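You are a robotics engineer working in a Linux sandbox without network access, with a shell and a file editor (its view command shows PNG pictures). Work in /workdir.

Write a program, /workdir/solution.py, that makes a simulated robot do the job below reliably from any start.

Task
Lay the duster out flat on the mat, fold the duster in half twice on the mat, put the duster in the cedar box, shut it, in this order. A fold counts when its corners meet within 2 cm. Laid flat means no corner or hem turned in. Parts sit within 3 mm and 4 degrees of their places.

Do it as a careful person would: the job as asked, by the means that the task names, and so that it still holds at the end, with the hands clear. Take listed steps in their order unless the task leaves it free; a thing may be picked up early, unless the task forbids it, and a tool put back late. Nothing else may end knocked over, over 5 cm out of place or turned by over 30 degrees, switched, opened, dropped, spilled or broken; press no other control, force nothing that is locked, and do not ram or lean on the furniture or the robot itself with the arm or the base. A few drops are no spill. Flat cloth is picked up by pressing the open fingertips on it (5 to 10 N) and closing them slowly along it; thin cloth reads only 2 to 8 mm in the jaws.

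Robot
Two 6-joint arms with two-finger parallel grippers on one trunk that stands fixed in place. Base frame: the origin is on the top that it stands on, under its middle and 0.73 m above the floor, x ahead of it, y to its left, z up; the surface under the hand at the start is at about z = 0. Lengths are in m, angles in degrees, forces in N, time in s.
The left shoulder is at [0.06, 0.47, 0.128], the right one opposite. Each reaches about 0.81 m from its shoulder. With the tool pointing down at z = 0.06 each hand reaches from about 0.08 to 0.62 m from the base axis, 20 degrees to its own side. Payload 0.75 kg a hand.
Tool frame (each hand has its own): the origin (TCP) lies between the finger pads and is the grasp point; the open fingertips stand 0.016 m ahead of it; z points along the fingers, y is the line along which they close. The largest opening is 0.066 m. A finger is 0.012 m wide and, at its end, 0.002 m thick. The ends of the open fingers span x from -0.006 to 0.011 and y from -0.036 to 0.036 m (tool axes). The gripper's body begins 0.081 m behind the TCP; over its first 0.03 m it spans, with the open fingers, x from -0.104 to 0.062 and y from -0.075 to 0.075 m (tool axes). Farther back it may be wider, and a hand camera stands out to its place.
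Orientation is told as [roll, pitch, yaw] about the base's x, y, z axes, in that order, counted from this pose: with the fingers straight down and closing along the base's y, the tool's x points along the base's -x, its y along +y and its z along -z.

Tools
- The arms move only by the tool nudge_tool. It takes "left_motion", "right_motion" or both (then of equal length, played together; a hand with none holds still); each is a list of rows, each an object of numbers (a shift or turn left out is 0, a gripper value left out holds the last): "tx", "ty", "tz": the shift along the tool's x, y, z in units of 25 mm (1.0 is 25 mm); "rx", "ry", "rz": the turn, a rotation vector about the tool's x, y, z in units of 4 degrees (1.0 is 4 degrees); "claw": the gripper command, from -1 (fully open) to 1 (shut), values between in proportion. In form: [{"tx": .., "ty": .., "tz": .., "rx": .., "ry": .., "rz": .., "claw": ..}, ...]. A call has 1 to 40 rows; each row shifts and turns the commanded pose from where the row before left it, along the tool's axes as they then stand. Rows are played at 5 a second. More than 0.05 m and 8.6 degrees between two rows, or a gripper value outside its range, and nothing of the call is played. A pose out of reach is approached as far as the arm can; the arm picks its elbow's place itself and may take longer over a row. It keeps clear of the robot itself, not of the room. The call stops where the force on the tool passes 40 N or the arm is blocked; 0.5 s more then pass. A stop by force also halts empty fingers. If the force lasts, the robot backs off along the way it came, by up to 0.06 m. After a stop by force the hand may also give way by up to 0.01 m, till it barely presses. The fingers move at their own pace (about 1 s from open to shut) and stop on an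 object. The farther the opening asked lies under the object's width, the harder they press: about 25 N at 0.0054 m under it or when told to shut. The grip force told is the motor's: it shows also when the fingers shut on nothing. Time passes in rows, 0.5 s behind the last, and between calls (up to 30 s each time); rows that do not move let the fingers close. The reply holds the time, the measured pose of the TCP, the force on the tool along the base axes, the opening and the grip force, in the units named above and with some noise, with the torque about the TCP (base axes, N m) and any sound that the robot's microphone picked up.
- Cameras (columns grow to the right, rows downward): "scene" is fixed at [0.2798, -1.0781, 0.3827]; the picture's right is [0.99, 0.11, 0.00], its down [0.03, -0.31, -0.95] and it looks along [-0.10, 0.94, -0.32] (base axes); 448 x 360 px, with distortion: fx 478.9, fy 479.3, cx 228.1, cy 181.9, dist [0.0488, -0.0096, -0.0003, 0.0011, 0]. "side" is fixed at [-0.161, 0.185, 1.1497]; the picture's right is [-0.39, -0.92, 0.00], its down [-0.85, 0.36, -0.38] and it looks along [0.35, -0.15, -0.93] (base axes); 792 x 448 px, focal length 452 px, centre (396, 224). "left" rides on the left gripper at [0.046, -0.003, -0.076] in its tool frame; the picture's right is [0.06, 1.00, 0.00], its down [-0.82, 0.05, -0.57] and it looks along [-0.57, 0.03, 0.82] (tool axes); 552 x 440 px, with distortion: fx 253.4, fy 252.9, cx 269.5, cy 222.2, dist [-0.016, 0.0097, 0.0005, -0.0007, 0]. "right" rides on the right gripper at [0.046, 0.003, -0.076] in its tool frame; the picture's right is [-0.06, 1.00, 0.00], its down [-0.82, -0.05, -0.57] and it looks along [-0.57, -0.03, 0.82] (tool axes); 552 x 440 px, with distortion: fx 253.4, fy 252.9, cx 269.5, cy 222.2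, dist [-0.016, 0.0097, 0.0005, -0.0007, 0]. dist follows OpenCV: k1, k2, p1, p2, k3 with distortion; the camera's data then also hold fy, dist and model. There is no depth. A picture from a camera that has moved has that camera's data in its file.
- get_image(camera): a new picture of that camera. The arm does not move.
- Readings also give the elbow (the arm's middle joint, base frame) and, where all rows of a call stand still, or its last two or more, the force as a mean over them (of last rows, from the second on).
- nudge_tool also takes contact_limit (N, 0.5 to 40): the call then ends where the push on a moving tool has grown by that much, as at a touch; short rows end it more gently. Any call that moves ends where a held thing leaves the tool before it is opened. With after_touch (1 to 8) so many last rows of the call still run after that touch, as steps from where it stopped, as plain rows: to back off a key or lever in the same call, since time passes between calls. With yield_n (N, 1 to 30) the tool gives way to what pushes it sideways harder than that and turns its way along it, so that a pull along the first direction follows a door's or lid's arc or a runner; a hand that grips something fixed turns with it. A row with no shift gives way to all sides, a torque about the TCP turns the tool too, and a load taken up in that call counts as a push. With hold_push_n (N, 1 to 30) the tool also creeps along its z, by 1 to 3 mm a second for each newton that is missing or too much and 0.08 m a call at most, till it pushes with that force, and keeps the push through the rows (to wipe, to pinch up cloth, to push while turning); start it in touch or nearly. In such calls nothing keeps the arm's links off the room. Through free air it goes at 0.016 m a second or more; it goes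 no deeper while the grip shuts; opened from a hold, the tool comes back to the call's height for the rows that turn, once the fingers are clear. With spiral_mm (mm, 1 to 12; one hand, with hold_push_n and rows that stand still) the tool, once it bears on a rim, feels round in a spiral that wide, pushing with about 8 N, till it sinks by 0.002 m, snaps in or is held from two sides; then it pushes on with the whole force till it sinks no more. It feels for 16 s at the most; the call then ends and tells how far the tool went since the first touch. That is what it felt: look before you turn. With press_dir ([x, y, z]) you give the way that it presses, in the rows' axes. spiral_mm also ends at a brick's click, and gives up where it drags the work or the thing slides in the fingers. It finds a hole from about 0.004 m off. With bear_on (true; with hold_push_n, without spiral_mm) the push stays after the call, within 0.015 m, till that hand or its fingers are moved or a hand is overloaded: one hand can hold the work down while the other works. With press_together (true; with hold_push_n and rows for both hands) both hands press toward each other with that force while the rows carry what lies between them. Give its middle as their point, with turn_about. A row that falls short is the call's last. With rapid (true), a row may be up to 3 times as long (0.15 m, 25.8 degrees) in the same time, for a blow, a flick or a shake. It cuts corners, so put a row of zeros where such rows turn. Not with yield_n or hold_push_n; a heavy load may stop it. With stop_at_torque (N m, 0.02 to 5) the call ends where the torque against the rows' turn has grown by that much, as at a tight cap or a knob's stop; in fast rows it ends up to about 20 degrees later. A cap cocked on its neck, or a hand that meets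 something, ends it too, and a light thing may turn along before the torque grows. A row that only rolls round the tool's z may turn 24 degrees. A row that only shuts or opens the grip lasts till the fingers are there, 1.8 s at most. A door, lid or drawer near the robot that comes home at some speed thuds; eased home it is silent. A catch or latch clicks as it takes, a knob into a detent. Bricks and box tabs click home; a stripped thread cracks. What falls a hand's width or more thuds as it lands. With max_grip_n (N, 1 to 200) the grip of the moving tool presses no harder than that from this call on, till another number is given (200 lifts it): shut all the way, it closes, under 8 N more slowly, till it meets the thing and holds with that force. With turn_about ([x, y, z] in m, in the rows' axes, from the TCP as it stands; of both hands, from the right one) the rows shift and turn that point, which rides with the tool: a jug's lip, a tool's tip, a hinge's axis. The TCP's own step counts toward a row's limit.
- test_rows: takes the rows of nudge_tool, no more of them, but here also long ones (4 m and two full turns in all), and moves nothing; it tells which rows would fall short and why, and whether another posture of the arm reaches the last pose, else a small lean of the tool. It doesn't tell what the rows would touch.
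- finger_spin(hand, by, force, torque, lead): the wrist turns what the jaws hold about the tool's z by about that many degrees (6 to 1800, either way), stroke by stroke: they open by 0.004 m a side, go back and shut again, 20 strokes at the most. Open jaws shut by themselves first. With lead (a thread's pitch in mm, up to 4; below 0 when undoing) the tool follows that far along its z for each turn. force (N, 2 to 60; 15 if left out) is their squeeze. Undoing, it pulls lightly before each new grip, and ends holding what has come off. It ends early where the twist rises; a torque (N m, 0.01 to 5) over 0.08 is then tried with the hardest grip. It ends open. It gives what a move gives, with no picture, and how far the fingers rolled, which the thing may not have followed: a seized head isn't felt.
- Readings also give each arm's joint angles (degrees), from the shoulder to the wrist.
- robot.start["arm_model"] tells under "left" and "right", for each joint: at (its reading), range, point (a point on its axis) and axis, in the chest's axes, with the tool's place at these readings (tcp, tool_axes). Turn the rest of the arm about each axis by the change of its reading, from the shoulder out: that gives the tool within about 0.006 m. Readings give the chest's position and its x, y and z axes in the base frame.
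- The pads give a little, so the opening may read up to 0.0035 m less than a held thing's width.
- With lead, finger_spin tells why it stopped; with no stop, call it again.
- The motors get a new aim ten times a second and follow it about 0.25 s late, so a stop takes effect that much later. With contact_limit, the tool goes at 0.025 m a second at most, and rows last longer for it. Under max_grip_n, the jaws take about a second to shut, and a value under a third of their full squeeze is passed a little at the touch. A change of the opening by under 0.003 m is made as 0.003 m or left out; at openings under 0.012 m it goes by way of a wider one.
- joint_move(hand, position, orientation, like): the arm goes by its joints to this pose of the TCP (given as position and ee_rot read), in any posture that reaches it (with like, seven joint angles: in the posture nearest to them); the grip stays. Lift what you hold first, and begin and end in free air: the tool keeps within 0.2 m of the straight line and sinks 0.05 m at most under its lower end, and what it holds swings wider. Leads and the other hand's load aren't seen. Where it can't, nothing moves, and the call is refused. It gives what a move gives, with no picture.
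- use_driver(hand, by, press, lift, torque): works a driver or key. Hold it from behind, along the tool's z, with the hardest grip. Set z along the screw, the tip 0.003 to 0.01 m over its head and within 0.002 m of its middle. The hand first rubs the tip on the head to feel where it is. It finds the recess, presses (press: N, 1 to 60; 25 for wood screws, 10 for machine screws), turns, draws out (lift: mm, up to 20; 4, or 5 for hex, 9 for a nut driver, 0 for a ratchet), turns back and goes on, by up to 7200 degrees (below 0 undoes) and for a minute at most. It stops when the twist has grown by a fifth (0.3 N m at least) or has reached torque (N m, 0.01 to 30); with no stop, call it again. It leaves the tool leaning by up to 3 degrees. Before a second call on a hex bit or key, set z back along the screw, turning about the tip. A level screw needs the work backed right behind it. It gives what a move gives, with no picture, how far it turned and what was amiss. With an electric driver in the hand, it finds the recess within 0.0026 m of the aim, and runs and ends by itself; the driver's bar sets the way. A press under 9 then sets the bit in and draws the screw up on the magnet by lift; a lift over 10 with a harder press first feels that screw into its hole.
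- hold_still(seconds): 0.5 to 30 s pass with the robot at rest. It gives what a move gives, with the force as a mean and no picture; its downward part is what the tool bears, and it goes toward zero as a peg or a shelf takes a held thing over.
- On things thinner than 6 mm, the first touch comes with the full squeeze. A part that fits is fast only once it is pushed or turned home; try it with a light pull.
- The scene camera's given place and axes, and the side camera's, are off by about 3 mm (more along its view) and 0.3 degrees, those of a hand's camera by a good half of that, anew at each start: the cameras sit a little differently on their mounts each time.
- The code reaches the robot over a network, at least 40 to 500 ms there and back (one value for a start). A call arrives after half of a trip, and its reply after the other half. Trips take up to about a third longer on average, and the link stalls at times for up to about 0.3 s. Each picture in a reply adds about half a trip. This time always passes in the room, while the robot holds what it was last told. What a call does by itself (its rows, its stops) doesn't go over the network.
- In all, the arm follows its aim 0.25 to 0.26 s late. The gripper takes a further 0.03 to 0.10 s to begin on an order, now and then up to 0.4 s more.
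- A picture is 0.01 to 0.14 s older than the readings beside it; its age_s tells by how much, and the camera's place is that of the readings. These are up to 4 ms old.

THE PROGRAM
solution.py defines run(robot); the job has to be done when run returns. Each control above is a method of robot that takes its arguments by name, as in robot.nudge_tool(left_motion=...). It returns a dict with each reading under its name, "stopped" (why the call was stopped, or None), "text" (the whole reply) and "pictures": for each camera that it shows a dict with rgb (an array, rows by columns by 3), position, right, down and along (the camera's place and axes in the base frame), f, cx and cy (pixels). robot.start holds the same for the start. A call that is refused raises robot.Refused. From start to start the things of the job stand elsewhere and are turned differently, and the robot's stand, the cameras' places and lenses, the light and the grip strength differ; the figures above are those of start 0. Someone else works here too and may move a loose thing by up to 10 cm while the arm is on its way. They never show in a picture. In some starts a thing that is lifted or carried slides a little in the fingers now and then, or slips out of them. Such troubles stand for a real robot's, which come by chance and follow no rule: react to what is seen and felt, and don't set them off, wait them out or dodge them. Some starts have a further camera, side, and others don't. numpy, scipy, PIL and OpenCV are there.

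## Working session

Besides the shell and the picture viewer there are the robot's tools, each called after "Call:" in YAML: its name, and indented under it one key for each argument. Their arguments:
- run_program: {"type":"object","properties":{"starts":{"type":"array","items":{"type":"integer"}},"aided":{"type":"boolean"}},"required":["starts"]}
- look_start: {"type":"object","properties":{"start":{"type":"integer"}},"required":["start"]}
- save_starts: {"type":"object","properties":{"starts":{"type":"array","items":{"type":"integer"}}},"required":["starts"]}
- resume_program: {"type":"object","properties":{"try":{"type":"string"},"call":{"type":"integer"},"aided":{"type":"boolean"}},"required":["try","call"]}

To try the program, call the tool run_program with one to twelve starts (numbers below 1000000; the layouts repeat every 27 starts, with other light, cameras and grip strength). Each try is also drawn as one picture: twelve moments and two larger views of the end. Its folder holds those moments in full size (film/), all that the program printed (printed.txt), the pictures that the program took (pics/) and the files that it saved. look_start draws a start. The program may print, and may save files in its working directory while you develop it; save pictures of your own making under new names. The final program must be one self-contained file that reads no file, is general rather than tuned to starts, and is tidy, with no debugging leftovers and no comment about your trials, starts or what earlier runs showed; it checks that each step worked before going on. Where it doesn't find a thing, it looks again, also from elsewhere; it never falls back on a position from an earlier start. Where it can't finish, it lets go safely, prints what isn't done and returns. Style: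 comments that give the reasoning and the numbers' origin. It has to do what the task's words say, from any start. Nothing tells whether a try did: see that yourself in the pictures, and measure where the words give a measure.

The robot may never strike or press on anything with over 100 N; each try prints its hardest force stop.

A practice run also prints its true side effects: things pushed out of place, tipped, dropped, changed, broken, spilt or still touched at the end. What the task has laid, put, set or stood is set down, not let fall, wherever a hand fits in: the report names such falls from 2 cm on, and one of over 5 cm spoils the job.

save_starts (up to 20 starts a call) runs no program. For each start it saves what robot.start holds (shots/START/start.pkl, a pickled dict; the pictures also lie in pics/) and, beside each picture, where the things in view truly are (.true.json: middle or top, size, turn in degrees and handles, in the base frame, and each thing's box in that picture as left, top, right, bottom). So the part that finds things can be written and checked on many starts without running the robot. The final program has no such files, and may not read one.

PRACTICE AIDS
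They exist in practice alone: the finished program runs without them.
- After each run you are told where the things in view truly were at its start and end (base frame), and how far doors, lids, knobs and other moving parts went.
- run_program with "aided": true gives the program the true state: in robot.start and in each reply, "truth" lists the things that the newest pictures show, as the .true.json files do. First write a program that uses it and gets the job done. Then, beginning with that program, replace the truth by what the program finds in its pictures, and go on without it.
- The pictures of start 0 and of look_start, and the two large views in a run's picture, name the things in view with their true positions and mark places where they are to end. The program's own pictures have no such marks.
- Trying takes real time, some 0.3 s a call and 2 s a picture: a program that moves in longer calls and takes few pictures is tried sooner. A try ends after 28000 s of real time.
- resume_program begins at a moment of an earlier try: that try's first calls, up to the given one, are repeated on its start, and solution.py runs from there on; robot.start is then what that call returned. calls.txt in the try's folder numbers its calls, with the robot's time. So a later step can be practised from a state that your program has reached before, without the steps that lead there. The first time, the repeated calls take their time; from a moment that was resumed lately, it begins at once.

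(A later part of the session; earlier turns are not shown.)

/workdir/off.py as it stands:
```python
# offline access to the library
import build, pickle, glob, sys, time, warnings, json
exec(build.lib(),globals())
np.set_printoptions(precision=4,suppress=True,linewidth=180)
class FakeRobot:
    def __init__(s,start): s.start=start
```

View /workdir/tmp/a.png

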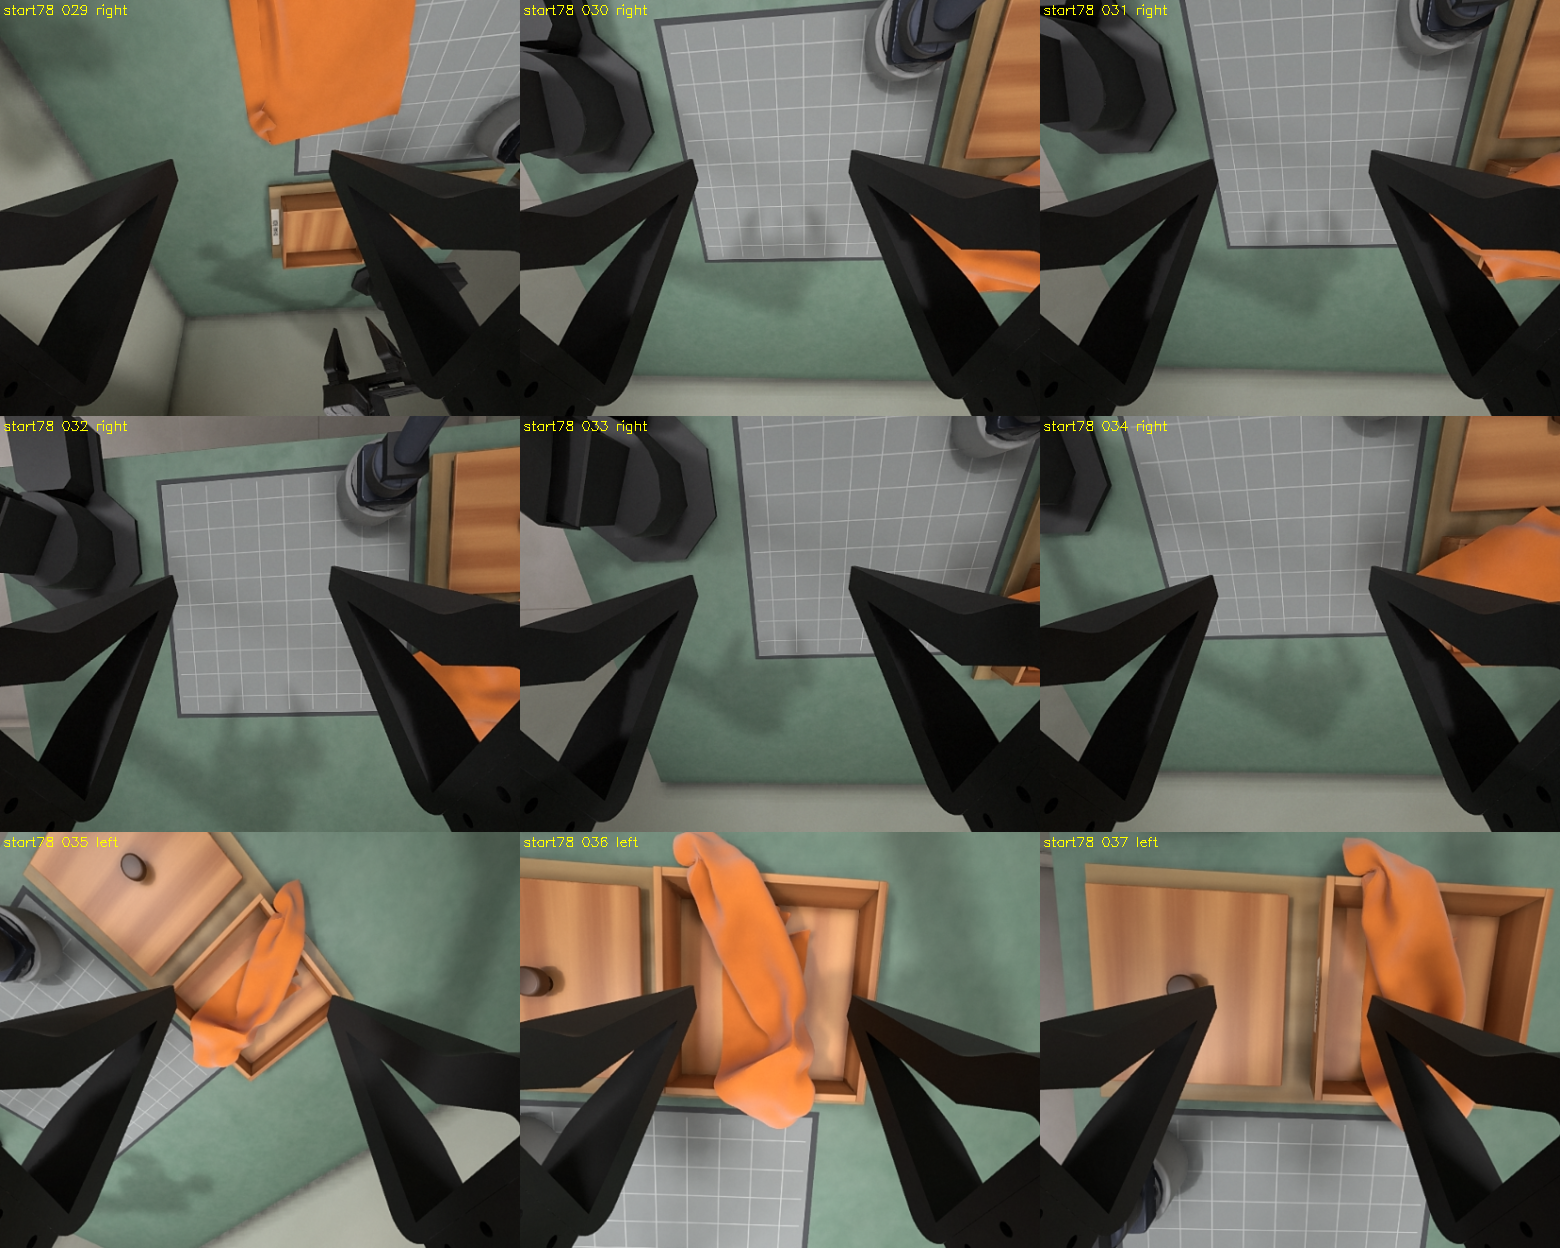

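```bash
cd /workdir; sed -n 150,200p devh.py; for s in 80 87 83 94 77; do echo == $s; grep -E "^(QUAD|ACT|STEP|PRINT|PLAN|TROUBLE|FOUND|PINCHED)" runs/107_start$s/log.txt | awk '/STEP F1/{f=1} f' | cut -c1-420; done
```

```text
def _(old,p,rig):
    ok=old(p,rig); log('ACT turned',ok,SPY.now()); return ok
_mv=Rig.move
def _move(rig,ways,speed=0.18,*a,**k):
    r=_mv(rig,ways,speed,*a,**k)
    if SPY.kind=='F2' and speed==0.0351 and LEGS: shot('right','leg'); log('LEG',mm(rig.left.tip),mm(rig.right.tip),pairs())
    return r
Rig.move=_move; LEGS=True
@patch(Iron,'carry')
def _(old,p,rig): old(p,rig); log('ACT',SPY.kind,SPY.now())

_scoop=scoop
def scoop(rig,arm,*a):
    ok=_scoop(rig,arm,*a)
    if SPY.kind=='box': log('ACT nip',ok,arm.width)
    return ok
_shut_beak=shut_beak
def shut_beak(rig,arm):
    if SPY.kind=='F2': shot('right','leg'); log('LEG',mm(rig.left.tip),mm(rig.right.tip),pairs())
    return _shut_beak(rig,arm)
@patch(Rig,'settle')
def _(old,rig,goals,within=0.0015,tries=3):
    r=old(rig,goals,within,tries)
    if SPY.kind=='F2' and within==0.002 and len(goals)==2: shot('right','ramp'); log('LEG ramp',mm(rig.left.tip),mm(rig.right.tip),pairs())
    return r
== 80
STEP F1 t378 #231
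PLAN Lay tried 1 tests 1 cpu 0.6 [210, -53]
PINCHED [([0, -25, 49], -0.1), ([21, 25, 17], -0.3)] [(0.0025, 31.3), (0.0025, 30.9)] spots [[203, -28], [200, -257]] corners [[66, -278], [69, -1], [337, -280], [347, -8]] moved [[19, -2], [18, -3], [-19, 1], [-22, 3]]
ACT F1 True [25, 25] t407 #244
QUAD 11 F1 t422 #251 open 0.52 mid [203, -113] sides [271, 135, 277, 137] diag [306, 307] blunt [4, 5, 1, 2] tip [105, 124, 92, 105] stray 4 true sides [270, 3, 269, 5] diag [271, 268] open 0.51 top 0.015 z[3, 2, 1, 1] GAPS [270, 4, 269, 5, 271, 268] [[340, -177, 2], [70, -185, 3], [69, -182, 1], [338, -172, 1]]
PRINT 422 s: done and checked: fold it once.
STEP F2 t422 #251
PLAN TurnOver tried 1 tests 1 cpu 0.2 
ACT scoop True [0.0022, 0.0025] tips [[302, -69, 28], [321, -150, 25]] plan [[300, -64], [310, -147]] [[340, -179, 51], [77, -172, 4], [77, -169, 1], [338, -180, 47]] t464 #273
ACT shift [-14, -2] target [118, -185] tip [143, -149, 41] [[137, -182, 68], [104, -188, 4], [102, -186, 1], [139, -179, 68]]
ACT shift [-14, -2] target [118, -185] tip [131, -152, 40] [[125, -184, 68], [104, -188, 4], [102, -186, 1], [126, -181, 67]]
ACT turned True t478 #282
QUAD 12 F2 t487 #288 open 0.26 mid [159, -116] sides [147, 139, 120, 137] diag [192, 191] blunt [10, 7, 4, 1] tip [136, 113, 116, 105] stray 6 true sides [5, 4, 9, 12] diag [5, 7] open 0.26 top 0.035 z[31, 35, 35, 1] GAPS [29, 4, 35, 13, 30, 34] [[101, -193, 31], [106, -192, 2], [104, -189, 1], [113, -192, 35]]
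PRINT 487 s: starting over, as the fold's corners do not meet.
== 87
STEP F1 t179 #122
PLAN Lay tried 1 tests 1 cpu 0.5 [216, -46]
PINCHED [([8, -30, 46], 0.2), ([29, 32, 31], -0.5)] [(0.0024, 27.2), (0.0024, 26.7)] spots [[207, -28], [208, -256]] corners [[72, -278], [73, -2], [348, -283], [349, -10]] moved [[19, 0], [17, 0], [-18, 2], [-23, 5]]
ACT F1 True [24, 24] t208 #135
QUAD 6 F1 t222 #145 open 0.53 mid [213, -108] sides [270, 138, 277, 138] diag [309, 304] blunt [2, 2, 0, 3] tip [105, 114, 105, 105] stray 2 true sides [6, 269, 4, 273] diag [275, 267] open 0.51 top 0.014 z[2, 2, 1, 1] GAPS [6, 269, 5, 273, 275, 267] [[76, -178, 2], [82, -176, 1], [351, -172, 1], [349, -176, 2]]
PRINT 222 s: done and checked: fold it once.
STEP F2 t222 #145
PLAN TurnOver tried 1 tests 1 cpu 0.2 
ACT scoop True [0.002, 0.0025] tips [[312, -64, 27], [324, -147, 22]] plan [[312, -60], [317, -146]] [[91, -153, 2], [96, -153, 1], [337, -181, 41], [317, -188, 26]] t257 #166
ACT shift [-8, 22] target [118, -178] tip [148, -147, 40] [[109, -154, 3], [111, -153, 1], [145, -180, 60], [159, -184, 36]]
ACT shift [-6, 22] target [118, -178] tip [142, -128, 38] [[110, -154, 3], [113, -153, 1], [139, -161, 59], [153, -166, 35]]
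ACT turned True t272 #175
QUAD 7 F2 t280 #181 open 0.26 mid [177, -85] sides [135, 146, 133, 136] diag [202, 186] blunt [5, 3, 5, 2] tip [116, 124, 109, 105] stray 3 true sides [2, 5, 24, 30] diag [7, 28] open 0.26 top 0.02 z[3, 3, 3, 1] GAPS [3, 6, 24, 30, 7, 28] [[110, -153, 3], [112, -153, 1], [116, -156, 5], [139, -161, 3]]
PRINT 280 s: starting over, as the fold's corners do not meet.
== 83
STEP F1 t346 #222
PLAN Lay tried 1 tests 1 cpu 0.7 [219, -49]
PINCHED [([-1, -20, 31], 0.1), ([27, 22, 22], -0.3)] [(0.0024, 20.6), (0.0048, 4.8)] spots [[214, -20], [202, -248]] corners [[67, -267], [80, 9], [341, -272], [356, -3]] moved [[26, -9], [16, -7], [-20, -2], [-23, 4]]
ACT F1 True [24, 24] t378 #237
QUAD 11 F1 t391 #244 open 0.52 mid [214, -108] sides [283, 132, 286, 134] diag [316, 312] blunt [5, 16, 12, 4] tip [115, 106, 116, 114] stray 15 true sides [17, 274, 29, 271] diag [289, 255] open 0.52 top 0.02 z[1, 1, 1, 1] GAPS [17, 274, 29, 271, 289, 255] [[74, -176, 1], [90, -182, 2], [362, -149, 1], [345, -172, 1]]
PRINT 391 s: starting over, as the fold's corners do not meet.
== 94
STEP F1 t313 #187
PLAN Lay tried 1 tests 1 cpu 0.5 [217, -55]
PINCHED [([6, -36, 31], -0.0), ([17, 28, 36], -0.3)] [(0.0032, 4.4), (0.0032, 5.1)] spots [[215, -28], [199, -256]] corners [[65, -268], [80, 2], [338, -291], [353, -17]] moved [[21, -3], [21, 0], [-19, 0], [-19, 3]]
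ACT F1 True [29, 29] t342 #201
QUAD 10 F1 t357 #208 open 0.52 mid [215, -121] sides [270, 136, 275, 137] diag [305, 305] blunt [4, 7, 1, 3] tip [116, 134, 94, 115] stray 5 true sides [272, 3, 267, 9] diag [274, 265] open 0.51 top 0.013 z[1, 2, 1, 1] GAPS [272, 3, 267, 9, 274, 265] [[349, -192, 1], [77, -181, 1], [75, -183, 3], [342, -197, 2]]
PRINT 357 s: done and checked: fold it once.
STEP F2 t357 #208
PLAN TurnOver tried 1 tests 1 cpu 0.2 
ACT scoop True [0.0022, 0.0026] tips [[314, -86, 25], [326, -168, 23]] plan [[315, -82], [317, -166]] [[337, -207, 41], [86, -162, 1], [84, -163, 3], [332, -206, 43]] t403 #232
ACT shift [-15, 16] target [109, -183] tip [141, -153, 39] [[156, -184, 59], [96, -169, 1], [97, -171, 2], [133, -191, 40]]
ACT shift [-15, 17] target [109, -183] tip [128, -139, 41] [[142, -171, 60], [97, -169, 1], [97, -171, 2], [119, -176, 41]]
ACT turned True t420 #241
QUAD 11 F2 t431 #248 open 0.27 mid [160, -106] sides [137, 139, 137, 136] diag [192, 196] blunt [2, 2, 3, 4] tip [115, 117, 105, 117] stray 2 true sides [5, 1, 5, 3] diag [6, 4] open 0.27 top 0.02 z[4, 12, 12, 4] GAPS [12, 2, 5, 9, 11, 5] [[96, -174, 12], [92, -177, 1], [91, -178, 3], [93, -173, 4]]
ACT stagger 6
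PRINT 431 s: done and checked: fold it again.
STEP stow t431 #248
FOUND box [293.  199.2] [-0.4057] (array([293.2, 199.7,  35. ]), -90.0, 0) t438 #255
PLAN Stow tried 1 tests 1 cpu 0.1 
ACT nip True 0.0029
ACT bite False 0.0659 [274, 273, 196] [12, 2, 8, 7, 11, 8] t456 #266
QUAD 12 box t464 #272 open 0.26 mid [158, -106] sides [137, 134, 137, 139] diag [189, 197] blunt [3, 3, 2, 6] tip [107, 117, 104, 106] stray 4 true sides [8, 1, 8, 3] diag [9, 7] open 0.27 top 0.016 z[1, 10, 10, 4] GAPS [12, 2, 8, 7, 11, 8] [[96, -172, 10], [93, -179, 1], [93, -180, 3], [93, -172, 4]]
ACT stagger 5
FOUND box [292.9 199. ] [-0.4487] (array([293.2, 199.7,  35. ]), -90.0, 0) t467 #276
PLAN Stow tried 1 tests 1 cpu 0.1 
ACT nip True 0.0038
ACT shift [-11, -10] target [92, -31] tip [203, -58, 55] [[101, -163, 9], [96, -177, 1], [96, -178, 3], [98, -163, 4]]
ACT bite True 0.0032 [147, -98, 27] [17, 2, 14, 8, 16, 13] t506 #299
FOUND box [293.1 199.4] [-0.4122] (array([293.2, 199.7,  35. ]), -90.0, 0) t525 #306
QUAD 13 box t525 #306 open 0.27 mid [300, 209] sides [130, 136, 142, 149] diag [195, 198] blunt [4, 1, 1, 18] tip [109, 105, 87, 107] stray 15 true sides [22, 2, 20, 9] diag [20, 22] open 0.29 top 0.036 z[20, 25, 25, 22] GAPS [23, 3, 20, 9, 20, 23] [[251, 146, 25], [240, 127, 18], [241, 129, 20], [243, 149, 22]]
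PRINT 525 s: starting over, as the duster came unfolded in the box.
== 77
STEP F1 t216 #137
PLAN Lay tried 1 tests 1 cpu 0.7 [214, -52]
PINCHED [([9, -43, 56], 0.1), ([7, 27, 29], -0.4)] [(0.0023, 24.7), (0.0026, 19.3)] spots [[204, -43], [196, -271]] corners [[67, -284], [70, -15], [330, -297], [342, -30]] moved [[17, -2], [19, 0], [-18, -3], [-17, 0]]
ACT F1 True [23, 26] t243 #152
QUAD 7 F1 t257 #159 open 0.52 mid [218, -108] sides [268, 138, 278, 132] diag [305, 304] blunt [2, 5, 2, 4] tip [107, 117, 99, 105] stray 4 true sides [6, 268, 11, 262] diag [269, 261] open 0.5 top 0.016 z[1, 11, 1, 1] GAPS [6, 268, 15, 263, 269, 261] [[86, -184, 3], [87, -178, 1], [354, -161, 1], [348, -170, 11]]
PRINT 257 s: done and checked: fold it once.
STEP F2 t257 #159
PLAN TurnOver tried 1 tests 1 cpu 0.1 
ACT scoop True [0.0023, 0.0023] tips [[317, -60, 25], [332, -143, 24]] plan [[316, -57], [324, -143]] [[96, -163, 3], [98, -157, 1], [355, -165, 48], [351, -168, 52]] t297 #180
ACT shift [0, 9] target [123, -179] tip [156, -140, 44] [[124, -173, 5], [124, -166, 1], [146, -164, 74], [146, -170, 67]]
ACT shift [0, 9] target [123, -179] tip [156, -137, 40] [[124, -173, 5], [124, -166, 1], [146, -161, 71], [146, -166, 64]]
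ACT turned True t312 #189
QUAD 8 F2 t321 #195 open 0.26 mid [180, -99] sides [136, 139, 137, 136] diag [196, 191] blunt [5, 3, 2, 2] tip [115, 117, 103, 104] stray 3 true sides [7, 5, 1, 4] diag [5, 4] open 0.26 top 0.024 z[2, 13, 1, 1] GAPS [7, 13, 9, 5, 12, 5] [[114, -172, 2], [115, -165, 1], [118, -169, 13], [117, -169, 4]]
ACT stagger 7
PRINT 321 s: done and checked: fold it again.
STEP stow t321 #195
FOUND box [289.6 203.1] [-0.3041] (array([289.7, 202.7,  35. ]), -90.0, 0) t324 #199
PLAN Stow tried 1 tests 1 cpu 0.1 
ACT nip True 0.004
ACT shift [12, 12] target [116, -27] tip [230, -47, 57] [[118, -149, 2], [120, -144, 1], [123, -147, 13], [122, -148, 4]]
ACT bite False 0.066 [185, -6, 56] [5, 14, 11, 4, 14, 5] t356 #220
QUAD 9 box t366 #230 open 0.26 mid [192, -83] sides [134, 135, 138, 140] diag [192, 195] blunt [4, 3, 2, 4] tip [107, 114, 105, 106] stray 3 true sides [5, 6, 4, 4] diag [8, 4] open 0.27 top 0.016 z[2, 14, 14, 1] GAPS [5, 14, 11, 4, 14, 5] [[119, -149, 2], [120, -144, 1], [126, -146, 14], [122, -147, 4]]
ACT stagger 5
FOUND box [294.8 203.3] [1.4674] (array([294.7, 203.7,  35. ]), -88.0, 0) t369 #234
PLAN Stow tried 1 tests 1 cpu 0.1 
ACT nip True 0.004
ACT shift [11, 8] target [135, -1] tip [243, -38, 55] [[123, -129, 2], [125, -124, 1], [129, -128, 13], [126, -128, 4]]
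ACT bite False 0.066 [200, -23, 26] [5, 15, 10, 4, 15, 6] t401 #255
PRINT 406 s: starting over, as a hand was stopped on its way: stopped in row 3 (left hand): the force on the tool passed its limit at 45 N (the readings are from after the stop); the commanded pose is now the measured one.
```

```bash
cd /workdir; grep -vE "^ #[0-9]+ (look)" runs/107_start86/log.txt | awk '/QUAD 4/{f=1} f' | cut -c1-250 | head -90
```

```text
QUAD 4 hem t210 #112 open 0.88 mid [189, -133] sides [276, 249, 250, 259] diag [356, 375] blunt [3, 4, 51, 5] tip [107, 104, 161, 77] stray 40 true sides [201, 206, 276, 265] diag [374, 276] open 0.85 top 0.028 z[5, 7, 3, 28]
HEMS [(0.6, 273, 11), (0.9, 261, -81), (3.0, 260, 173), (4.5, 181, 105)]
 #113 t213.5 r 9 [0.2686, -0.2668, 0.209] [2.5, 1.8, 54.9] F [7.4, 6.3, 3.6] w 0.066 0.1   
PLAN NoneType tried 0 tests 0 cpu 0.9 
 #114 test left hand would fall short: row 5, 6, 7, 8 (row 5: the arm would meet the robot's body; short by 0.031 m and 0.0 degrees; another posture of the arm reaches the last pose)
 #115 test left hand would fall short: row 5, 6, 7, 8 (row 5: the arm would meet the robot's body; short by 0.024 m and 0.0 degrees; another posture of the arm reaches the last pose)
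 #116 test left hand would fall short: row 5, 6, 7, 8 (row 5: the arm would meet the robot's body; short by 0.028 m and 0.0 degrees; another posture of the arm reaches the last pose)
 #117 test left hand would fall short: row 5, 6, 7, 8 (row 5: the arm would meet the robot's body; short by 0.026 m and 0.0 degrees; another posture of the arm reaches the last pose)
 #118 test left hand would fall short: row 12, 13, 14 (row 12: the arm would meet the robot's body; short by 0.019 m and 0.0 degrees; another posture of the arm reaches the last pose)
 #119 test left hand would fall short: row 5, 6, 7, 8 (row 5: the arm would meet the robot's body; short by 0.018 m and 0.0 degrees; another posture of the arm reaches the last pose)
 #120 test left hand would fall short: row 4, 5, 6, 7, 8, 9 (row 4: the arm would meet the robot's body; short by 0.026 m and 3.0 degrees; another posture of the arm reaches the last pose)
 #121 test left hand would fall short: row 4, 5, 6, 7, 8, 9 (row 4: the arm would meet the robot's body; short by 0.025 m and 3.0 degrees; another posture of the arm reaches the last pose)
 #122 test left hand would fall short: row 5, 6, 7, 8 (row 5: the arm would meet the robot's body; short by 0.018 m and 0.0 degrees; another posture of the arm reaches the last pose)
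 #123 test left hand would fall short: row 4, 5, 6, 7, 8, 9 (row 4: the arm would meet the robot's body; short by 0.026 m and 3.0 degrees; another posture of the arm reaches the last pose)
 #124 test left hand would fall short: row 4, 5, 6, 7, 8, 9 (row 4: the arm would meet the robot's body; short by 0.026 m and 3.0 degrees; another posture of the arm reaches the last pose)
 #125 test left hand would fall short: row 4, 5, 6, 7, 8, 9 (row 4: the arm would meet the robot's body; short by 0.026 m and 6.0 degrees; another posture of the arm reaches the last pose)
 #126 test left hand would fall short: row 4, 5, 6, 7, 8, 9 (row 4: the arm would meet the robot's body; short by 0.027 m and 6.0 degrees; another posture of the arm reaches the last pose)
 #127 test left hand would fall short: row 5, 6, 7, 8 (row 5: the arm would meet the robot's body; short by 0.017 m and 0.0 degrees; another posture of the arm reaches the last pose)
 #128 test left hand would fall short: row 5, 6, 7, 8 (row 5: the arm would meet the robot's body; short by 0.018 m and 0.0 degrees; another posture of the arm reaches the last pose)
 #129 test left hand would fall short: row 4, 5, 6, 7, 8, 9, 10 (row 4: the arm would meet the robot's body; short by 0.052 m and 8.0 degrees; another posture of the arm reaches the last pose)
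 #130 test left hand would fall short: row 4, 5, 6, 7, 8, 9, 10 (row 4: the arm would meet the robot's body; short by 0.052 m and 8.0 degrees; another posture of the arm reaches the last pose)
 #131 test left hand would fall short: row 12, 13, 14 (row 12: the arm would meet the robot's body; short by 0.019 m and 0.0 degrees; another posture of the arm reaches the last pose)
 #132 test left hand would fall short: row 5, 6, 7, 8 (row 5: the arm would meet the robot's body; short by 0.018 m and 0.0 degrees; another posture of the arm reaches the last pose)
 #133 test left hand would fall short: row 4, 5, 6, 7, 8, 9, 10 (row 4: the arm would meet the robot's body; short by 0.052 m and 8.0 degrees; another posture of the arm reaches the last pose)
 #134 test left hand would fall short: row 4, 5, 6, 7, 8, 9, 10 (row 4: the arm would meet the robot's body; short by 0.052 m and 8.0 degrees; another posture of the arm reaches the last pose)
 #135 test left hand would fall short: row 5, 6, 7, 8 (row 5: the arm would meet the robot's body; short by 0.031 m and 0.0 degrees; another posture of the arm reaches the last pose)
 #136 test left hand would fall short: row 5, 6, 7, 8 (row 5: the arm would meet the robot's body; short by 0.024 m and 0.0 degrees; another posture of the arm reaches the last pose)
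 #137 test left hand would fall short: row 5, 6, 7, 8 (row 5: the arm would meet the robot's body; short by 0.028 m and 0.0 degrees; another posture of the arm reaches the last pose)
 #138 test left hand would fall short: row 5, 6, 7, 8 (row 5: the arm would meet the robot's body; short by 0.026 m and 0.0 degrees; another posture of the arm reaches the last pose)
 #139 test left hand would fall short: row 12, 13, 14 (row 12: the arm would meet the robot's body; short by 0.019 m and 0.0 degrees; another posture of the arm reaches the last pose)
 #140 test left hand would fall short: row 5, 6, 7, 8 (row 5: the arm would meet the robot's body; short by 0.018 m and 0.0 degrees; another posture of the arm reaches the last pose)
 #141 test left hand would fall short: row 4, 5, 6, 7, 8, 9 (row 4: the arm would meet the robot's body; short by 0.026 m and 3.0 degrees; another posture of the arm reaches the last pose)
 #142 test left hand would fall short: row 4, 5, 6, 7, 8, 9 (row 4: the arm would meet the robot's body; short by 0.025 m and 3.0 degrees; another posture of the arm reaches the last pose)
 #143 test left hand would fall short: row 5, 6, 7, 8 (row 5: the arm would meet the robot's body; short by 0.018 m and 0.0 degrees; another posture of the arm reaches the last pose)
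 #144 test left hand would fall short: row 4, 5, 6, 7, 8, 9 (row 4: the arm would meet the robot's body; short by 0.026 m and 3.0 degrees; another posture of the arm reaches the last pose)
 #145 test left hand would fall short: row 4, 5, 6, 7, 8, 9 (row 4: the arm would meet the robot's body; short by 0.026 m and 3.0 degrees; another posture of the arm reaches the last pose)
 #146 test left hand would fall short: row 4, 5, 6, 7, 8, 9 (row 4: the arm would meet the robot's body; short by 0.026 m and 6.0 degrees; another posture of the arm reaches the last pose)
 #147 test left hand would fall short: row 4, 5, 6, 7, 8, 9 (row 4: the arm would meet the robot's body; short by 0.027 m and 6.0 degrees; another posture of the arm reaches the last pose)
 #148 test left hand would fall short: row 5, 6, 7, 8 (row 5: the arm would meet the robot's body; short by 0.017 m and 0.0 degrees; another posture of the arm reaches the last pose)
 #149 test left hand would fall short: row 5, 6, 7, 8 (row 5: the arm would meet the robot's body; short by 0.018 m and 0.0 degrees; another posture of the arm reaches the last pose)
 #150 test left hand would fall short: row 4, 5, 6, 7, 8, 9, 10 (row 4: the arm would meet the robot's body; short by 0.052 m and 8.0 degrees; another posture of the arm reaches the last pose)
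 #151 test left hand would fall short: row 4, 5, 6, 7, 8, 9, 10 (row 4: the arm would meet the robot's body; short by 0.052 m and 8.0 degrees; another posture of the arm reaches the last pose)
 #152 test left hand would fall short: row 12, 13, 14 (row 12: the arm would meet the robot's body; short by 0.019 m and 0.0 degrees; another posture of the arm reaches the last pose)
 #153 test left hand would fall short: row 5, 6, 7, 8 (row 5: the arm would meet the robot's body; short by 0.018 m and 0.0 degrees; another posture of the arm reaches the last pose)
 #154 test left hand would fall short: row 4, 5, 6, 7, 8, 9, 10 (row 4: the arm would meet the robot's body; short by 0.052 m and 8.0 degrees; another posture of the arm reaches the last pose)
 #155 test left hand would fall short: row 4, 5, 6, 7, 8, 9, 10 (row 4: the arm would meet the robot's body; short by 0.052 m and 8.0 degrees; another posture of the arm reaches the last pose)
 #156 test left hand would fall short: row 5, 6, 7, 8 (row 5: the arm would meet the robot's body; short by 0.031 m and 0.0 degrees; another posture of the arm reaches the last pose)
 #157 test left hand would fall short: row 5, 6, 7, 8 (row 5: the arm would meet the robot's body; short by 0.024 m and 0.0 degrees; another posture of the arm reaches the last pose)
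 #158 test left hand would fall short: row 5, 6, 7, 8 (row 5: the arm would meet the robot's body; short by 0.028 m and 0.0 degrees; another posture of the arm reaches the last pose)
 #159 test left hand would fall short: row 5, 6, 7, 8 (row 5: the arm would meet the robot's body; short by 0.026 m and 0.0 degrees; another posture of the arm reaches the last pose)
 #160 test left hand would fall short: row 12, 13, 14 (row 12: the arm would meet the robot's body; short by 0.019 m and 0.0 degrees; another posture of the arm reaches the last pose)
 #161 test left hand would fall short: row 5, 6, 7, 8 (row 5: the arm would meet the robot's body; short by 0.018 m and 0.0 degrees; another posture of the arm reaches the last pose)
 #162 test left hand would fall short: row 4, 5, 6, 7, 8, 9 (row 4: the arm would meet the robot's body; short by 0.026 m and 3.0 degrees; another posture of the arm reaches the last pose)
 #163 test left hand would fall short: row 4, 5, 6, 7, 8, 9 (row 4: the arm would meet the robot's body; short by 0.025 m and 3.0 degrees; another posture of the arm reaches the last pose)
 #164 test left hand would fall short: row 5, 6, 7, 8 (row 5: the arm would meet the robot's body; short by 0.018 m and 0.0 degrees; another posture of the arm reaches the last pose)
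 #165 test left hand would fall short: row 4, 5, 6, 7, 8, 9 (row 4: the arm would meet the robot's body; short by 0.026 m and 3.0 degrees; another posture of the arm reaches the last pose)
 #166 test left hand would fall short: row 4, 5, 6, 7, 8, 9 (row 4: the arm would meet the robot's body; short by 0.026 m and 3.0 degrees; another posture of the arm reaches the last pose)
 #167 test left hand would fall short: row 4, 5, 6, 7, 8, 9 (row 4: the arm would meet the robot's body; short by 0.026 m and 6.0 degrees; another posture of the arm reaches the last pose)
 #168 test left hand would fall short: row 4, 5, 6, 7, 8, 9 (row 4: the arm would meet the robot's body; short by 0.027 m and 6.0 degrees; another posture of the arm reaches the last pose)
 #169 test left hand would fall short: row 5, 6, 7, 8 (row 5: the arm would meet the robot's body; short by 0.017 m and 0.0 degrees; another posture of the arm reaches the last pose)
 #170 test left hand would fall short: row 5, 6, 7, 8 (row 5: the arm would meet the robot's body; short by 0.018 m and 0.0 degrees; another posture of the arm reaches the last pose)
 #171 test left hand would fall short: row 4, 5, 6, 7, 8, 9, 10 (row 4: the arm would meet the robot's body; short by 0.052 m and 8.0 degrees; another posture of the arm reaches the last pose)
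 #172 test left hand would fall short: row 4, 5, 6, 7, 8, 9, 10 (row 4: the arm would meet the robot's body; short by 0.052 m and 8.0 degrees; another posture of the arm reaches the last pose)
 #173 test left hand would fall short: row 12, 13, 14 (row 12: the arm would meet the robot's body; short by 0.019 m and 0.0 degrees; another posture of the arm reaches the last pose)
 #174 test left hand would fall short: row 5, 6, 7, 8 (row 5: the arm would meet the robot's body; short by 0.018 m and 0.0 degrees; another posture of the arm reaches the last pose)
 #175 test left hand would fall short: row 4, 5, 6, 7, 8, 9, 10 (row 4: the arm would meet the robot's body; short by 0.052 m and 8.0 degrees; another posture of the arm reaches the last pose)
 #176 test left hand would fall short: row 4, 5, 6, 7, 8, 9, 10 (row 4: the arm would meet the robot's body; short by 0.052 m and 8.0 degrees; another posture of the arm reaches the last pose)
PLAN NoneType tried 72 tests 63 cpu 53.6 
PLAN NoneType tried 0 tests 0 cpu 1.0 
 #177 test right hand would fall short: row 5, 6, 7, 8, 9, 10, 11, 12, 13, 14, 15, 16 (row 5: the arm would meet the robot's body; short by 0.036 m and 0.0 degrees; another posture of the arm reaches the last pose)
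 #178 test right hand would fall short: row 5, 6, 7 (row 5: the arm would meet the robot's body; short by 0.025 m and 0.0 degrees; another posture of the arm reaches the last pose)
 #179 test right hand would fall short: row 5, 6 (row 5: the arm would meet the robot's body; short by 0.023 m and 0.0 degrees; another posture of the arm reaches the last pose)
 #180 test right hand would fall short: row 5, 6, 7, 8, 9, 10, 11, 12, 13, 14, 15, 16 (row 5: the arm would meet the robot's body; short by 0.036 m and 0.0 degrees; another posture of the arm reaches the last pose)
 #181 test right hand would fall short: row 5, 6, 7 (row 5: the arm would meet the robot's body; short by 0.025 m and 0.0 degrees; another posture of the arm reaches the last pose)
 #182 test right hand would fall short: row 5, 6 (row 5: the arm would meet the robot's body; short by 0.023 m and 0.0 degrees; another posture of the arm reaches the last pose)
 #183 test right hand would fall short: row 5, 6, 7, 8, 9, 10, 11, 12, 13, 14, 15, 16 (row 5: the arm would meet the robot's body; short by 0.036 m and 0.0 degrees; another posture of the arm reaches the last pose)
 #184 test right hand would fall short: row 5, 6, 7 (row 5: the arm would meet the robot's body; short by 0.025 m and 0.0 degrees; another posture of the arm reaches the last pose)
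 #185 test right hand would fall short: row 5, 6 (row 5: the arm would meet the robot's body; short by 0.023 m and 0.0 degrees; another posture of the arm reaches the last pose)
PLAN NoneType tried 21 tests 9 cpu 14.3 
 #186 test left hand would fall short: row 12, 13, 14, 15 (row 12: the arm would meet the robot's body; short by 0.044 m and 0.0 degrees; another posture of the arm reaches the last pose) | right hand would fall short: row 19, 20, 21, 22, 23, 24, 25,
 #187 test left hand would fall short: row 5, 6, 7, 8 (row 5: the arm would meet the robot's body; short by 0.059 m and 0.0 degrees; another posture of the arm reaches the last pose) | right hand would fall short: row 10, 11, 12, 13, 14, 15, 16, 17, 
 #188 test left hand would fall short: row 5, 6, 7, 8 (row 5: the arm would meet the robot's body; short by 0.061 m and 0.0 degrees; another posture of the arm reaches the last pose)
 #189 test left hand would fall short: row 12, 13, 14, 15 (row 12: the arm would meet the robot's body; short by 0.02 m and 2.0 degrees; another posture of the arm reaches the last pose)
 #190 test left hand would fall short: row 12, 13, 14, 15 (row 12: the arm would meet the robot's body; short by 0.044 m and 0.0 degrees; another posture of the arm reaches the last pose) | right hand would fall short: row 19, 20, 21, 22, 23, 24, 25,
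 #191 test left hand would fall short: row 5, 6, 7, 8 (row 5: the arm would meet the robot's body; short by 0.059 m and 0.0 degrees; another posture of the arm reaches the last pose) | right hand would fall short: row 10, 11, 12, 13, 14, 15, 16, 17, 
 #192 test left hand would fall short: row 5, 6, 7, 8 (row 5: the arm would meet the robot's body; short by 0.061 m and 0.0 degrees; another posture of the arm reaches the last pose)
 #193 test left hand would fall short: row 12, 13, 14, 15 (row 12: the arm would meet the robot's body; short by 0.02 m and 2.0 degrees; another posture of the arm reaches the last pose)
 #194 test left hand would fall short: row 12, 13, 14, 15 (row 12: the arm would meet the robot's body; short by 0.044 m and 0.0 degrees; another posture of the arm reaches the last pose) | right hand would fall short: row 19, 20, 21, 22, 23, 24, 25,
 #195 test left hand would fall short: row 5, 6, 7, 8 (row 5: the arm would meet the robot's body; short by 0.059 m and 0.0 degrees; another posture of the arm reaches the last pose) | right hand would fall short: row 11, 12, 13, 14, 15, 16, 17, 18, 
 #196 test left hand would fall short: row 5, 6, 7, 8 (row 5: the arm would meet the robot's body; short by 0.061 m and 0.0 degrees; another posture of the arm reaches the last pose)
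```

```bash
cd /workdir; ls runs | sed 's/_start.*//' | sort | uniq -c | awk '{printf "%s:%s ",$2,$1}'; echo; cat tmp/tr4.py; cat tmp/seq.py
```

```text
003:1 004:1 005:12 006:4 007:6 008:1 009:1 010:1 011:1 012:1 013:1 014:1 015:1 016:1 017:1 018:1 019:1 020:1 021:1 022:1 023:1 024:1 025:1 026:1 027:1 028:1 029:12 030:6 031:1 032:1 033:1 034:1 035:8 036:1 037:1 038:1 039:1 040:1 041:1 042:6 043:1 044:1 045:1 046:1 047:1 048:1 049:12 050:1 051:1 052:1 053:1 054:1 055:1 056:1 057:1 058:1 059:1 060:12 061:1 062:1 063:1 064:1 065:1 066:1 067:1 068:1 069:1 070:1 071:1 072:1 073:1 074:1 075:1 076:1 077:1 078:1 079:1 080:1 081:1 082:1 083:1 084:12 085:1 086:1 087:1 088:1 089:1 090:1 091:12 092:1 093:1 094:1 095:12 096:1 097:12 098:1 099:1 100:1 101:1 102:1 103:12 104:1 105:1 106:1 107:12 
import sys,re,glob,pickle,numpy as np
F=[]
def ends(o):
    r=o['rim']; g=np.linalg.norm(r[:,None]-r,axis=2); a,b=np.unravel_index(g.argmax(),g.shape); return r[[a,b]],g.max()
for run in sys.argv[1:]:
  for d in sorted(glob.glob('/workdir/runs/%s_start*'%run),key=lambda d:int(d.split('start')[-1])):
    fs=sorted(glob.glob(d+'/out*.pkl')); O=[pickle.load(open(f,'rb')) for f in fs]
    for i,o in enumerate(O[:-1]):
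        if o['tag']=='ends' and O[i+1]['tag'].startswith('corner') and ends(o)[1]>0.3: F.append(fs[i])
print(' '.join(F[:42]))
import sys,re,glob
for d in sorted(glob.glob('/workdir/runs/%s_start*'%sys.argv[1]),key=lambda d:int(d.split('start')[-1])):
    out=[]
    for l in open(d+'/log.txt'):
        if l.startswith('QUAD'):
            w=l.split(); m=re.search(r'open ([\d.]+)',l); b=re.search(r'blunt (\[.*?\])',l); g=re.search(r'GAPS (\[.*?\])',l)
            o=float(m.group(1)); s='%s:%s %.2f'%(w[1],w[2],o)
            if o>0.9: s+=' b%d'%max(eval(b.group(1)))
            if g: gg=eval(g.group(1)); s+=' G%s'%(sorted(gg)[:2] if w[2]=='F1' else max(gg))
            out.append(s)
        elif l.startswith(('PRINT','CRASH','TROUBLE')): out.append('!'+l.strip()[:60])
        elif l.startswith('END'): out.append(l.strip())
    print(d.split('/')[-1],' | '.join(out)); print()
```

```bash
cd /workdir; cat offrig.py; cat sheet.py; cat src/55_box* src/80_lid*
```

```text
from off import *
np.set_printoptions(legacy='1.25')
mm=lambda x: np.round(np.asarray(x,float)*1000).astype(int).tolist()
class Fake:
    class Refused(Exception): pass
    def __init__(s,n): s.start=pickle.load(open('/workdir/shots/%d/start.pkl'%n,'rb'))
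    def get_image(s,camera): return s.start
    def test_rows(s,**k): return dict(text='')
def fakejob(n=19):
    job=Job(Fake(n)); errors,mat,model,grey=pickle.load(open('/workdir/tmp/cal%d.pkl'%n,'rb')); job.scout.calibration.mat=mat
    for a in job.rig.arms:
        a.errors=errors[a.name]; a.command_angles=a.angles=a.solve(resting_pose(a)); a.command=a.read_pose=a.chain(a.angles)[0]
    return job
def synth(job,poly):
    poly=np.array(poly,float); o=Outline(poly.mean(0),0.003,job.scout.wooden); m=np.zeros(o.orange.shape,np.uint8)
    cv2.fillPoly(m,[np.round((poly-o.chart.origin)/o.CELL)[:,::-1].astype(np.int32)],1); o.mask=m>0; o.looks=[]; return o.close()
def rect(c,a,b,t=0): return [c+spin('z',t)[:2,:2]@vec(x*a/2,y*b/2) for x,y in((-1,-1),(1,-1),(1,1),(-1,1))]
def desc(p):
    if p is None: return 'NONE'
    return str([(a.name[0],mm(g.spot),round(wrap(bearing(g.R[:,1])-90)),round(np.degrees(np.arccos(min(1,-g.R[2,2]))))) for a,g in p.grips.items()])+' '+str(mm(getattr(p,'start',0)))+str(mm(getattr(p,'end',0)))
def why(job,makers,most=8):
    rig=job.rig
    for make in itertools.islice(makers,most):
        try: p=make(); st=p.stages(rig)
        except Trouble as t: print('  trouble',t); continue
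        bad=[(i,a.name[0],mm(tip_of(T))) for i,s in enumerate(st) for a,T in s.items() if not a.reaches(T,1.0)]
        pair={a:a.aim for a in rig.arms}; g=[]
        for s in st: pair={**pair,**s}; g.append(hands_gap(*pair.values()))
        print(' ',desc(p),'clear',clears(st,job.scout.wooden),'unreach',bad,'gaps',mm(g))
# sheet.py RUN cols size start... : one row (or more) per start
from outv import *
run,cols,size=sys.argv[1],int(sys.argv[2]),float(sys.argv[3]); ims=[];labs=[]
ds=sorted(glob.glob('runs/%s_start*'%run),key=lambda d:int(d.split('start')[-1]))
for d in ds:
    if sys.argv[4:] and d.split('start')[-1] not in sys.argv[4:]: continue
    r=[outim(f,size,1590//cols) for f in sorted(glob.glob(d+'/out*.pkl'))]
    ims+=[x[0] for x in r]; labs+=[x[1] for x in r]
    while len(ims)%cols: ims.append(ims[-1]*0); labs.append('')
mont(ims,'tmp/a.png',cols,1,labs)
# ---------------------------------------------------------------- seeing the box and its lid

# Measured on the parts.  Heights count from the bench; box and lid stand on a board 11 mm thick.
BOX_OUTER, BOX_INNER = 0.194, 0.180
BOX_FLOOR, BOX_RIM = 0.017, 0.059
LID_ON_BOARD, LID_ON_BOX = 0.022, 0.064     # the height of the lid's upper face
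KNOB_HEIGHT, KNOB_WIDTH = 0.018, 0.0255


def log_colours(view, darkest=0.3):
    """Log of red, green and blue; NaN where the black fingers are in the way."""
    brightest = view.rgb.max(2)
    black = grow(shrink(brightest < darkest * np.percentile(brightest, 80), 4), 7)
    return np.where(black[..., None], np.nan, np.log(view.rgb + 6)).astype(np.float32)


def colours_at(view, colours, places, height):
    return sample(colours, view.project(np.dstack([places, np.full(places.shape[:2], height)])))


def contrast(inner, outer):
    """How unlike two log colours are; hue counts more than brightness, which shadows change."""
    step = inner - outer
    return np.sqrt(step.mean(-1) ** 2 + 9 * (step[..., 0] - step[..., 1]) ** 2)


def edge_offsets(view, colours, places, normals, height, reach, strength_of=contrast, probes=(-0.001, 0.001)):
    """How far along each normal the strongest edge lies (NaN if none does), and which are in view."""
    offsets = np.arange(-reach, reach + 1e-6, 0.00025)
    strength = strength_of(*(colours_at(view, colours, places[:, None] + normals[:, None] * (offsets[:, None] + by),
                                        height) for by in probes))
    in_view = np.isfinite(strength).all(1)
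    strength = np.nan_to_num(strength)
    peak, most = strength.argmax(1), strength.max(1)
    weights = np.clip(strength - 0.7 * most[:, None], 1e-9, None)
    weights *= np.abs(np.arange(len(offsets)) - peak[:, None]) < 6
    seen = in_view & (most > 0.06) & (peak > 0) & (peak < len(offsets) - 1)
    return np.where(seen, weights @ offsets / weights.sum(1), np.nan), in_view


def robust_fit(A, offsets):
    """Solves A x = offsets in spite of stray edges; tells which rows agree within 1 mm."""
    seen = np.isfinite(offsets)
    if seen.sum() < 12:
        return np.zeros(A.shape[1]), seen & False
    x = least_squares(lambda x: A[seen] @ x - 1000 * offsets[seen], np.zeros(A.shape[1]),
                      loss="cauchy", f_scale=0.5).x / 1000
    return x, np.abs(A @ x - offsets) < 0.001


def square_marks(size, yaw):
    """Points along a square's sides, and their outward normals."""
    normals = np.repeat([heading(yaw + 90 * side) for side in range(4)], 25, axis=0)
    along = np.tile(np.linspace(-0.45, 0.45, 25), 4) * size
    return normals * size / 2 + normals[:, ::-1] * [-1, 1] * along[:, None], normals, along


def search_square(view, height, sizes, knob):
    """The middle and yaw of the wooden square that fits best, by sliding it over top views."""
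    colours, cell, best = log_colours(view), 0.002, (0.0, None, None)
    run = round(min(sizes) / cell)
    for yaw in range(0, 90, 3):
        grid = Chart((0, 0), 0.6, cell).places @ spin("z", yaw)[:2, :2].T + view.pose[:2, 3]
        top, sides = colours_at(view, colours, grid, height), []
        for axis in (0, 1):
            edges = np.nan_to_num(contrast(np.roll(top, 1, axis), np.roll(top, -1, axis)))
            lines = cv2.blur(np.minimum(edges, 0.3), (run, 1) if axis == 0 else (1, run))
            sides += [np.roll(lines, round(sign * size / 2 / cell), axis) for size in sizes for sign in (1, -1)]
        wood = np.nan_to_num(top[..., 0] - top[..., 1]) > 0.2
        score = np.sqrt(np.maximum(sides, 0)).mean(0) * (cv2.blur(wood.astype(np.float32), (run, run)) > 0.4)
        if knob and wood.any():
            red = colours_at(view, colours, grid, height + KNOB_HEIGHT)[..., 0]
            red = np.nan_to_num(red, nan=np.median(top[..., 0][wood]))
            score *= cv2.blur(red, (31, 31)) - cv2.blur(red, (9, 9)) > 0.1
        if score.max() > best[0]:
            best = (score.max(), grid[np.unravel_index(score.argmax(), score.shape)], yaw)
    return best[1:]


def box_in(view):
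    """The open box's middle and yaw, from the inner edge of its rim; None if it does not show."""
    middle, yaw = search_square(view, BOX_RIM, (BOX_OUTER, BOX_INNER), knob=False)
    if middle is None:
        return None
    for reach in (0.009, 0.004, 0.003):
        places, normals, along = square_marks(BOX_INNER, yaw)
        # The rim's top is lighter than the wall inside.
        offsets, in_view = edge_offsets(view, log_colours(view), middle + places, normals, BOX_RIM, reach,
                                        lambda wall, rim: (rim - wall).mean(-1))
        change, agree = robust_fit(np.c_[normals, -along, np.ones(len(along))], offsets)
        middle, yaw = middle + change[:2], yaw + np.degrees(change[2])
    sound = agree.reshape(4, -1).sum(1).min() >= 5 and agree.sum() > 0.7 * in_view.sum() and abs(change[3]) < 0.0025
    return (middle, wrap(yaw, 90)) if sound else None


def knob_in(view, middle, height):
    """The middle of the dark knob on a lid at this height; None if it is not near 'middle'."""
    normals = np.array([heading(angle) for angle in range(0, 360, 6)])
    colours = log_colours(view, darkest=0)      # the knob is nearly as dark as the fingers
    for reach in (0.009, 0.004, 0.002):
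        # The head's rounded edge shows as a dark line, which its shadow does not displace.
        places = middle + normals * KNOB_WIDTH / 2
        offsets, _ = edge_offsets(view, colours, places, normals, height + KNOB_HEIGHT, reach,
                                  lambda top, edge, lid: (np.minimum(top, lid) - edge).mean(-1), (-0.002, 0, 0.002))
        change, agree = robust_fit(normals, offsets)
        middle = middle + change
    return middle if agree.mean() > 0.45 else None


def lid_in(view, height):
    """The lid's middle, its yaw and how far it lies above this height; None if it does not show."""
    middle, yaw = search_square(view, height, (BOX_OUTER,), knob=True)
    middle = None if middle is None else knob_in(view, middle, height)
    if middle is None:
        return None
    for reach in (0.007, 0.004):
        places, normals, along = square_marks(BOX_OUTER, yaw)
        # Each side may be off by itself: the board's edge, or the lid's flank, shows right beside it.
        offsets, _ = edge_offsets(view, log_colours(view), middle + places, normals, height, reach)
        change, agree = robust_fit(np.c_[np.repeat(np.eye(4), 25, axis=0), -along], offsets)
        yaw += np.degrees(change[4])
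    # A lid that lies higher is nearer to the camera and looks larger.
    rise = change[:4].mean() / (BOX_OUTER / 2) * (view.pose[2, 3] - height)
    return (middle, wrap(yaw, 90), rise) if agree.sum() >= 35 else None
# ---------------------------------------------------------------- the lid

class Shut:
    """A plan: the left hand takes the lid by its knob and sets it into the box's mouth."""

    def __init__(self, arm, lid, height, box, hand_yaw):
        self.arm = arm
        self.lid = pose_of(vec(lid[0], height), spin("z", lid[1]))
        self.seat = pose_of(vec(box[0], LID_ON_BOX), spin("z", lid[1] + wrap(box[1] - lid[1], 90)))
        self.grasp = tip_pose(vec(lid[0], height + 0.003), attitude(hand_yaw))

    def way(self, held):
        """The hand's poses for a lid that lies at 'held' in its axes; the lid's plug clears the rim."""
        return [pose_of(vec(lid[:2, 3], height), lid[:3, :3]) @ inverse(held)
                for lid, height in ((self.lid, 0.1), (self.seat, 0.1), (self.seat, LID_ON_BOX))]

    def before(self):
        return {self.arm: shifted(self.grasp, 0.035 * UP)}

    def stages(self, rig):
        return approach(rig, self.before()) + [{self.arm: pose}
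                                               for pose in [self.grasp] + self.way(inverse(self.grasp) @ self.lid)]

    def holds_knob(self):
        return abs(self.arm.width - KNOB_WIDTH) < 0.004

    def take(self, rig):
        """Where the lid then lies in the hand's axes; None if the knob was not there."""
        arm = self.arm
        come_to(rig, self.before(), 0.05)
        # The hand's camera sees the knob to the last, in case the lid has been moved meanwhile.
        knob = knob_in(rig.look(arm), self.lid[:2, 3], self.lid[2, 3])
        if knob is None or norm(knob - self.lid[:2, 3]) > 0.004:
            return None
        rig.sink_toward(arm, self.grasp, (0.015, 0.005, 0.0))
        rig.jaws([arm], 0.0, rows=6)
        if not self.holds_knob():
            return None
        held = inverse(arm.pose) @ self.lid
        held[1, 3] = 0.0                    # the jaws centre the knob between them
        return held

    def carry(self, rig):
        arm, held = self.arm, self.take(rig)
        if held is not None:
            *high, seat = self.way(held)
            if not rig.move({arm: high}, speed=0.11) and self.holds_knob():
                rig.sink_toward(arm, seat, (0.022, 0.016, 0.012, 0.009))
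            self.set_down(rig)
        rig.jaws([arm], 0.05, rows=4)
        rise(rig, [arm], 0.13)

    def set_down(self, rig):
        """Sinks in steps of 2.5 mm until the lid is borne by what is under it."""
        arm, idle = self.arm, None
        while self.holds_knob() and tip_of(arm.aim)[2] > LID_ON_BOARD - 0.005:
            rig.play({arm: [(shifted(arm.aim, -0.0025 * UP), None)] + [(None, None)] * 3})
            idle = arm.force[2] if idle is None else min(idle, arm.force[2])
            if arm.force[2] > idle + 4.5:
                break
```

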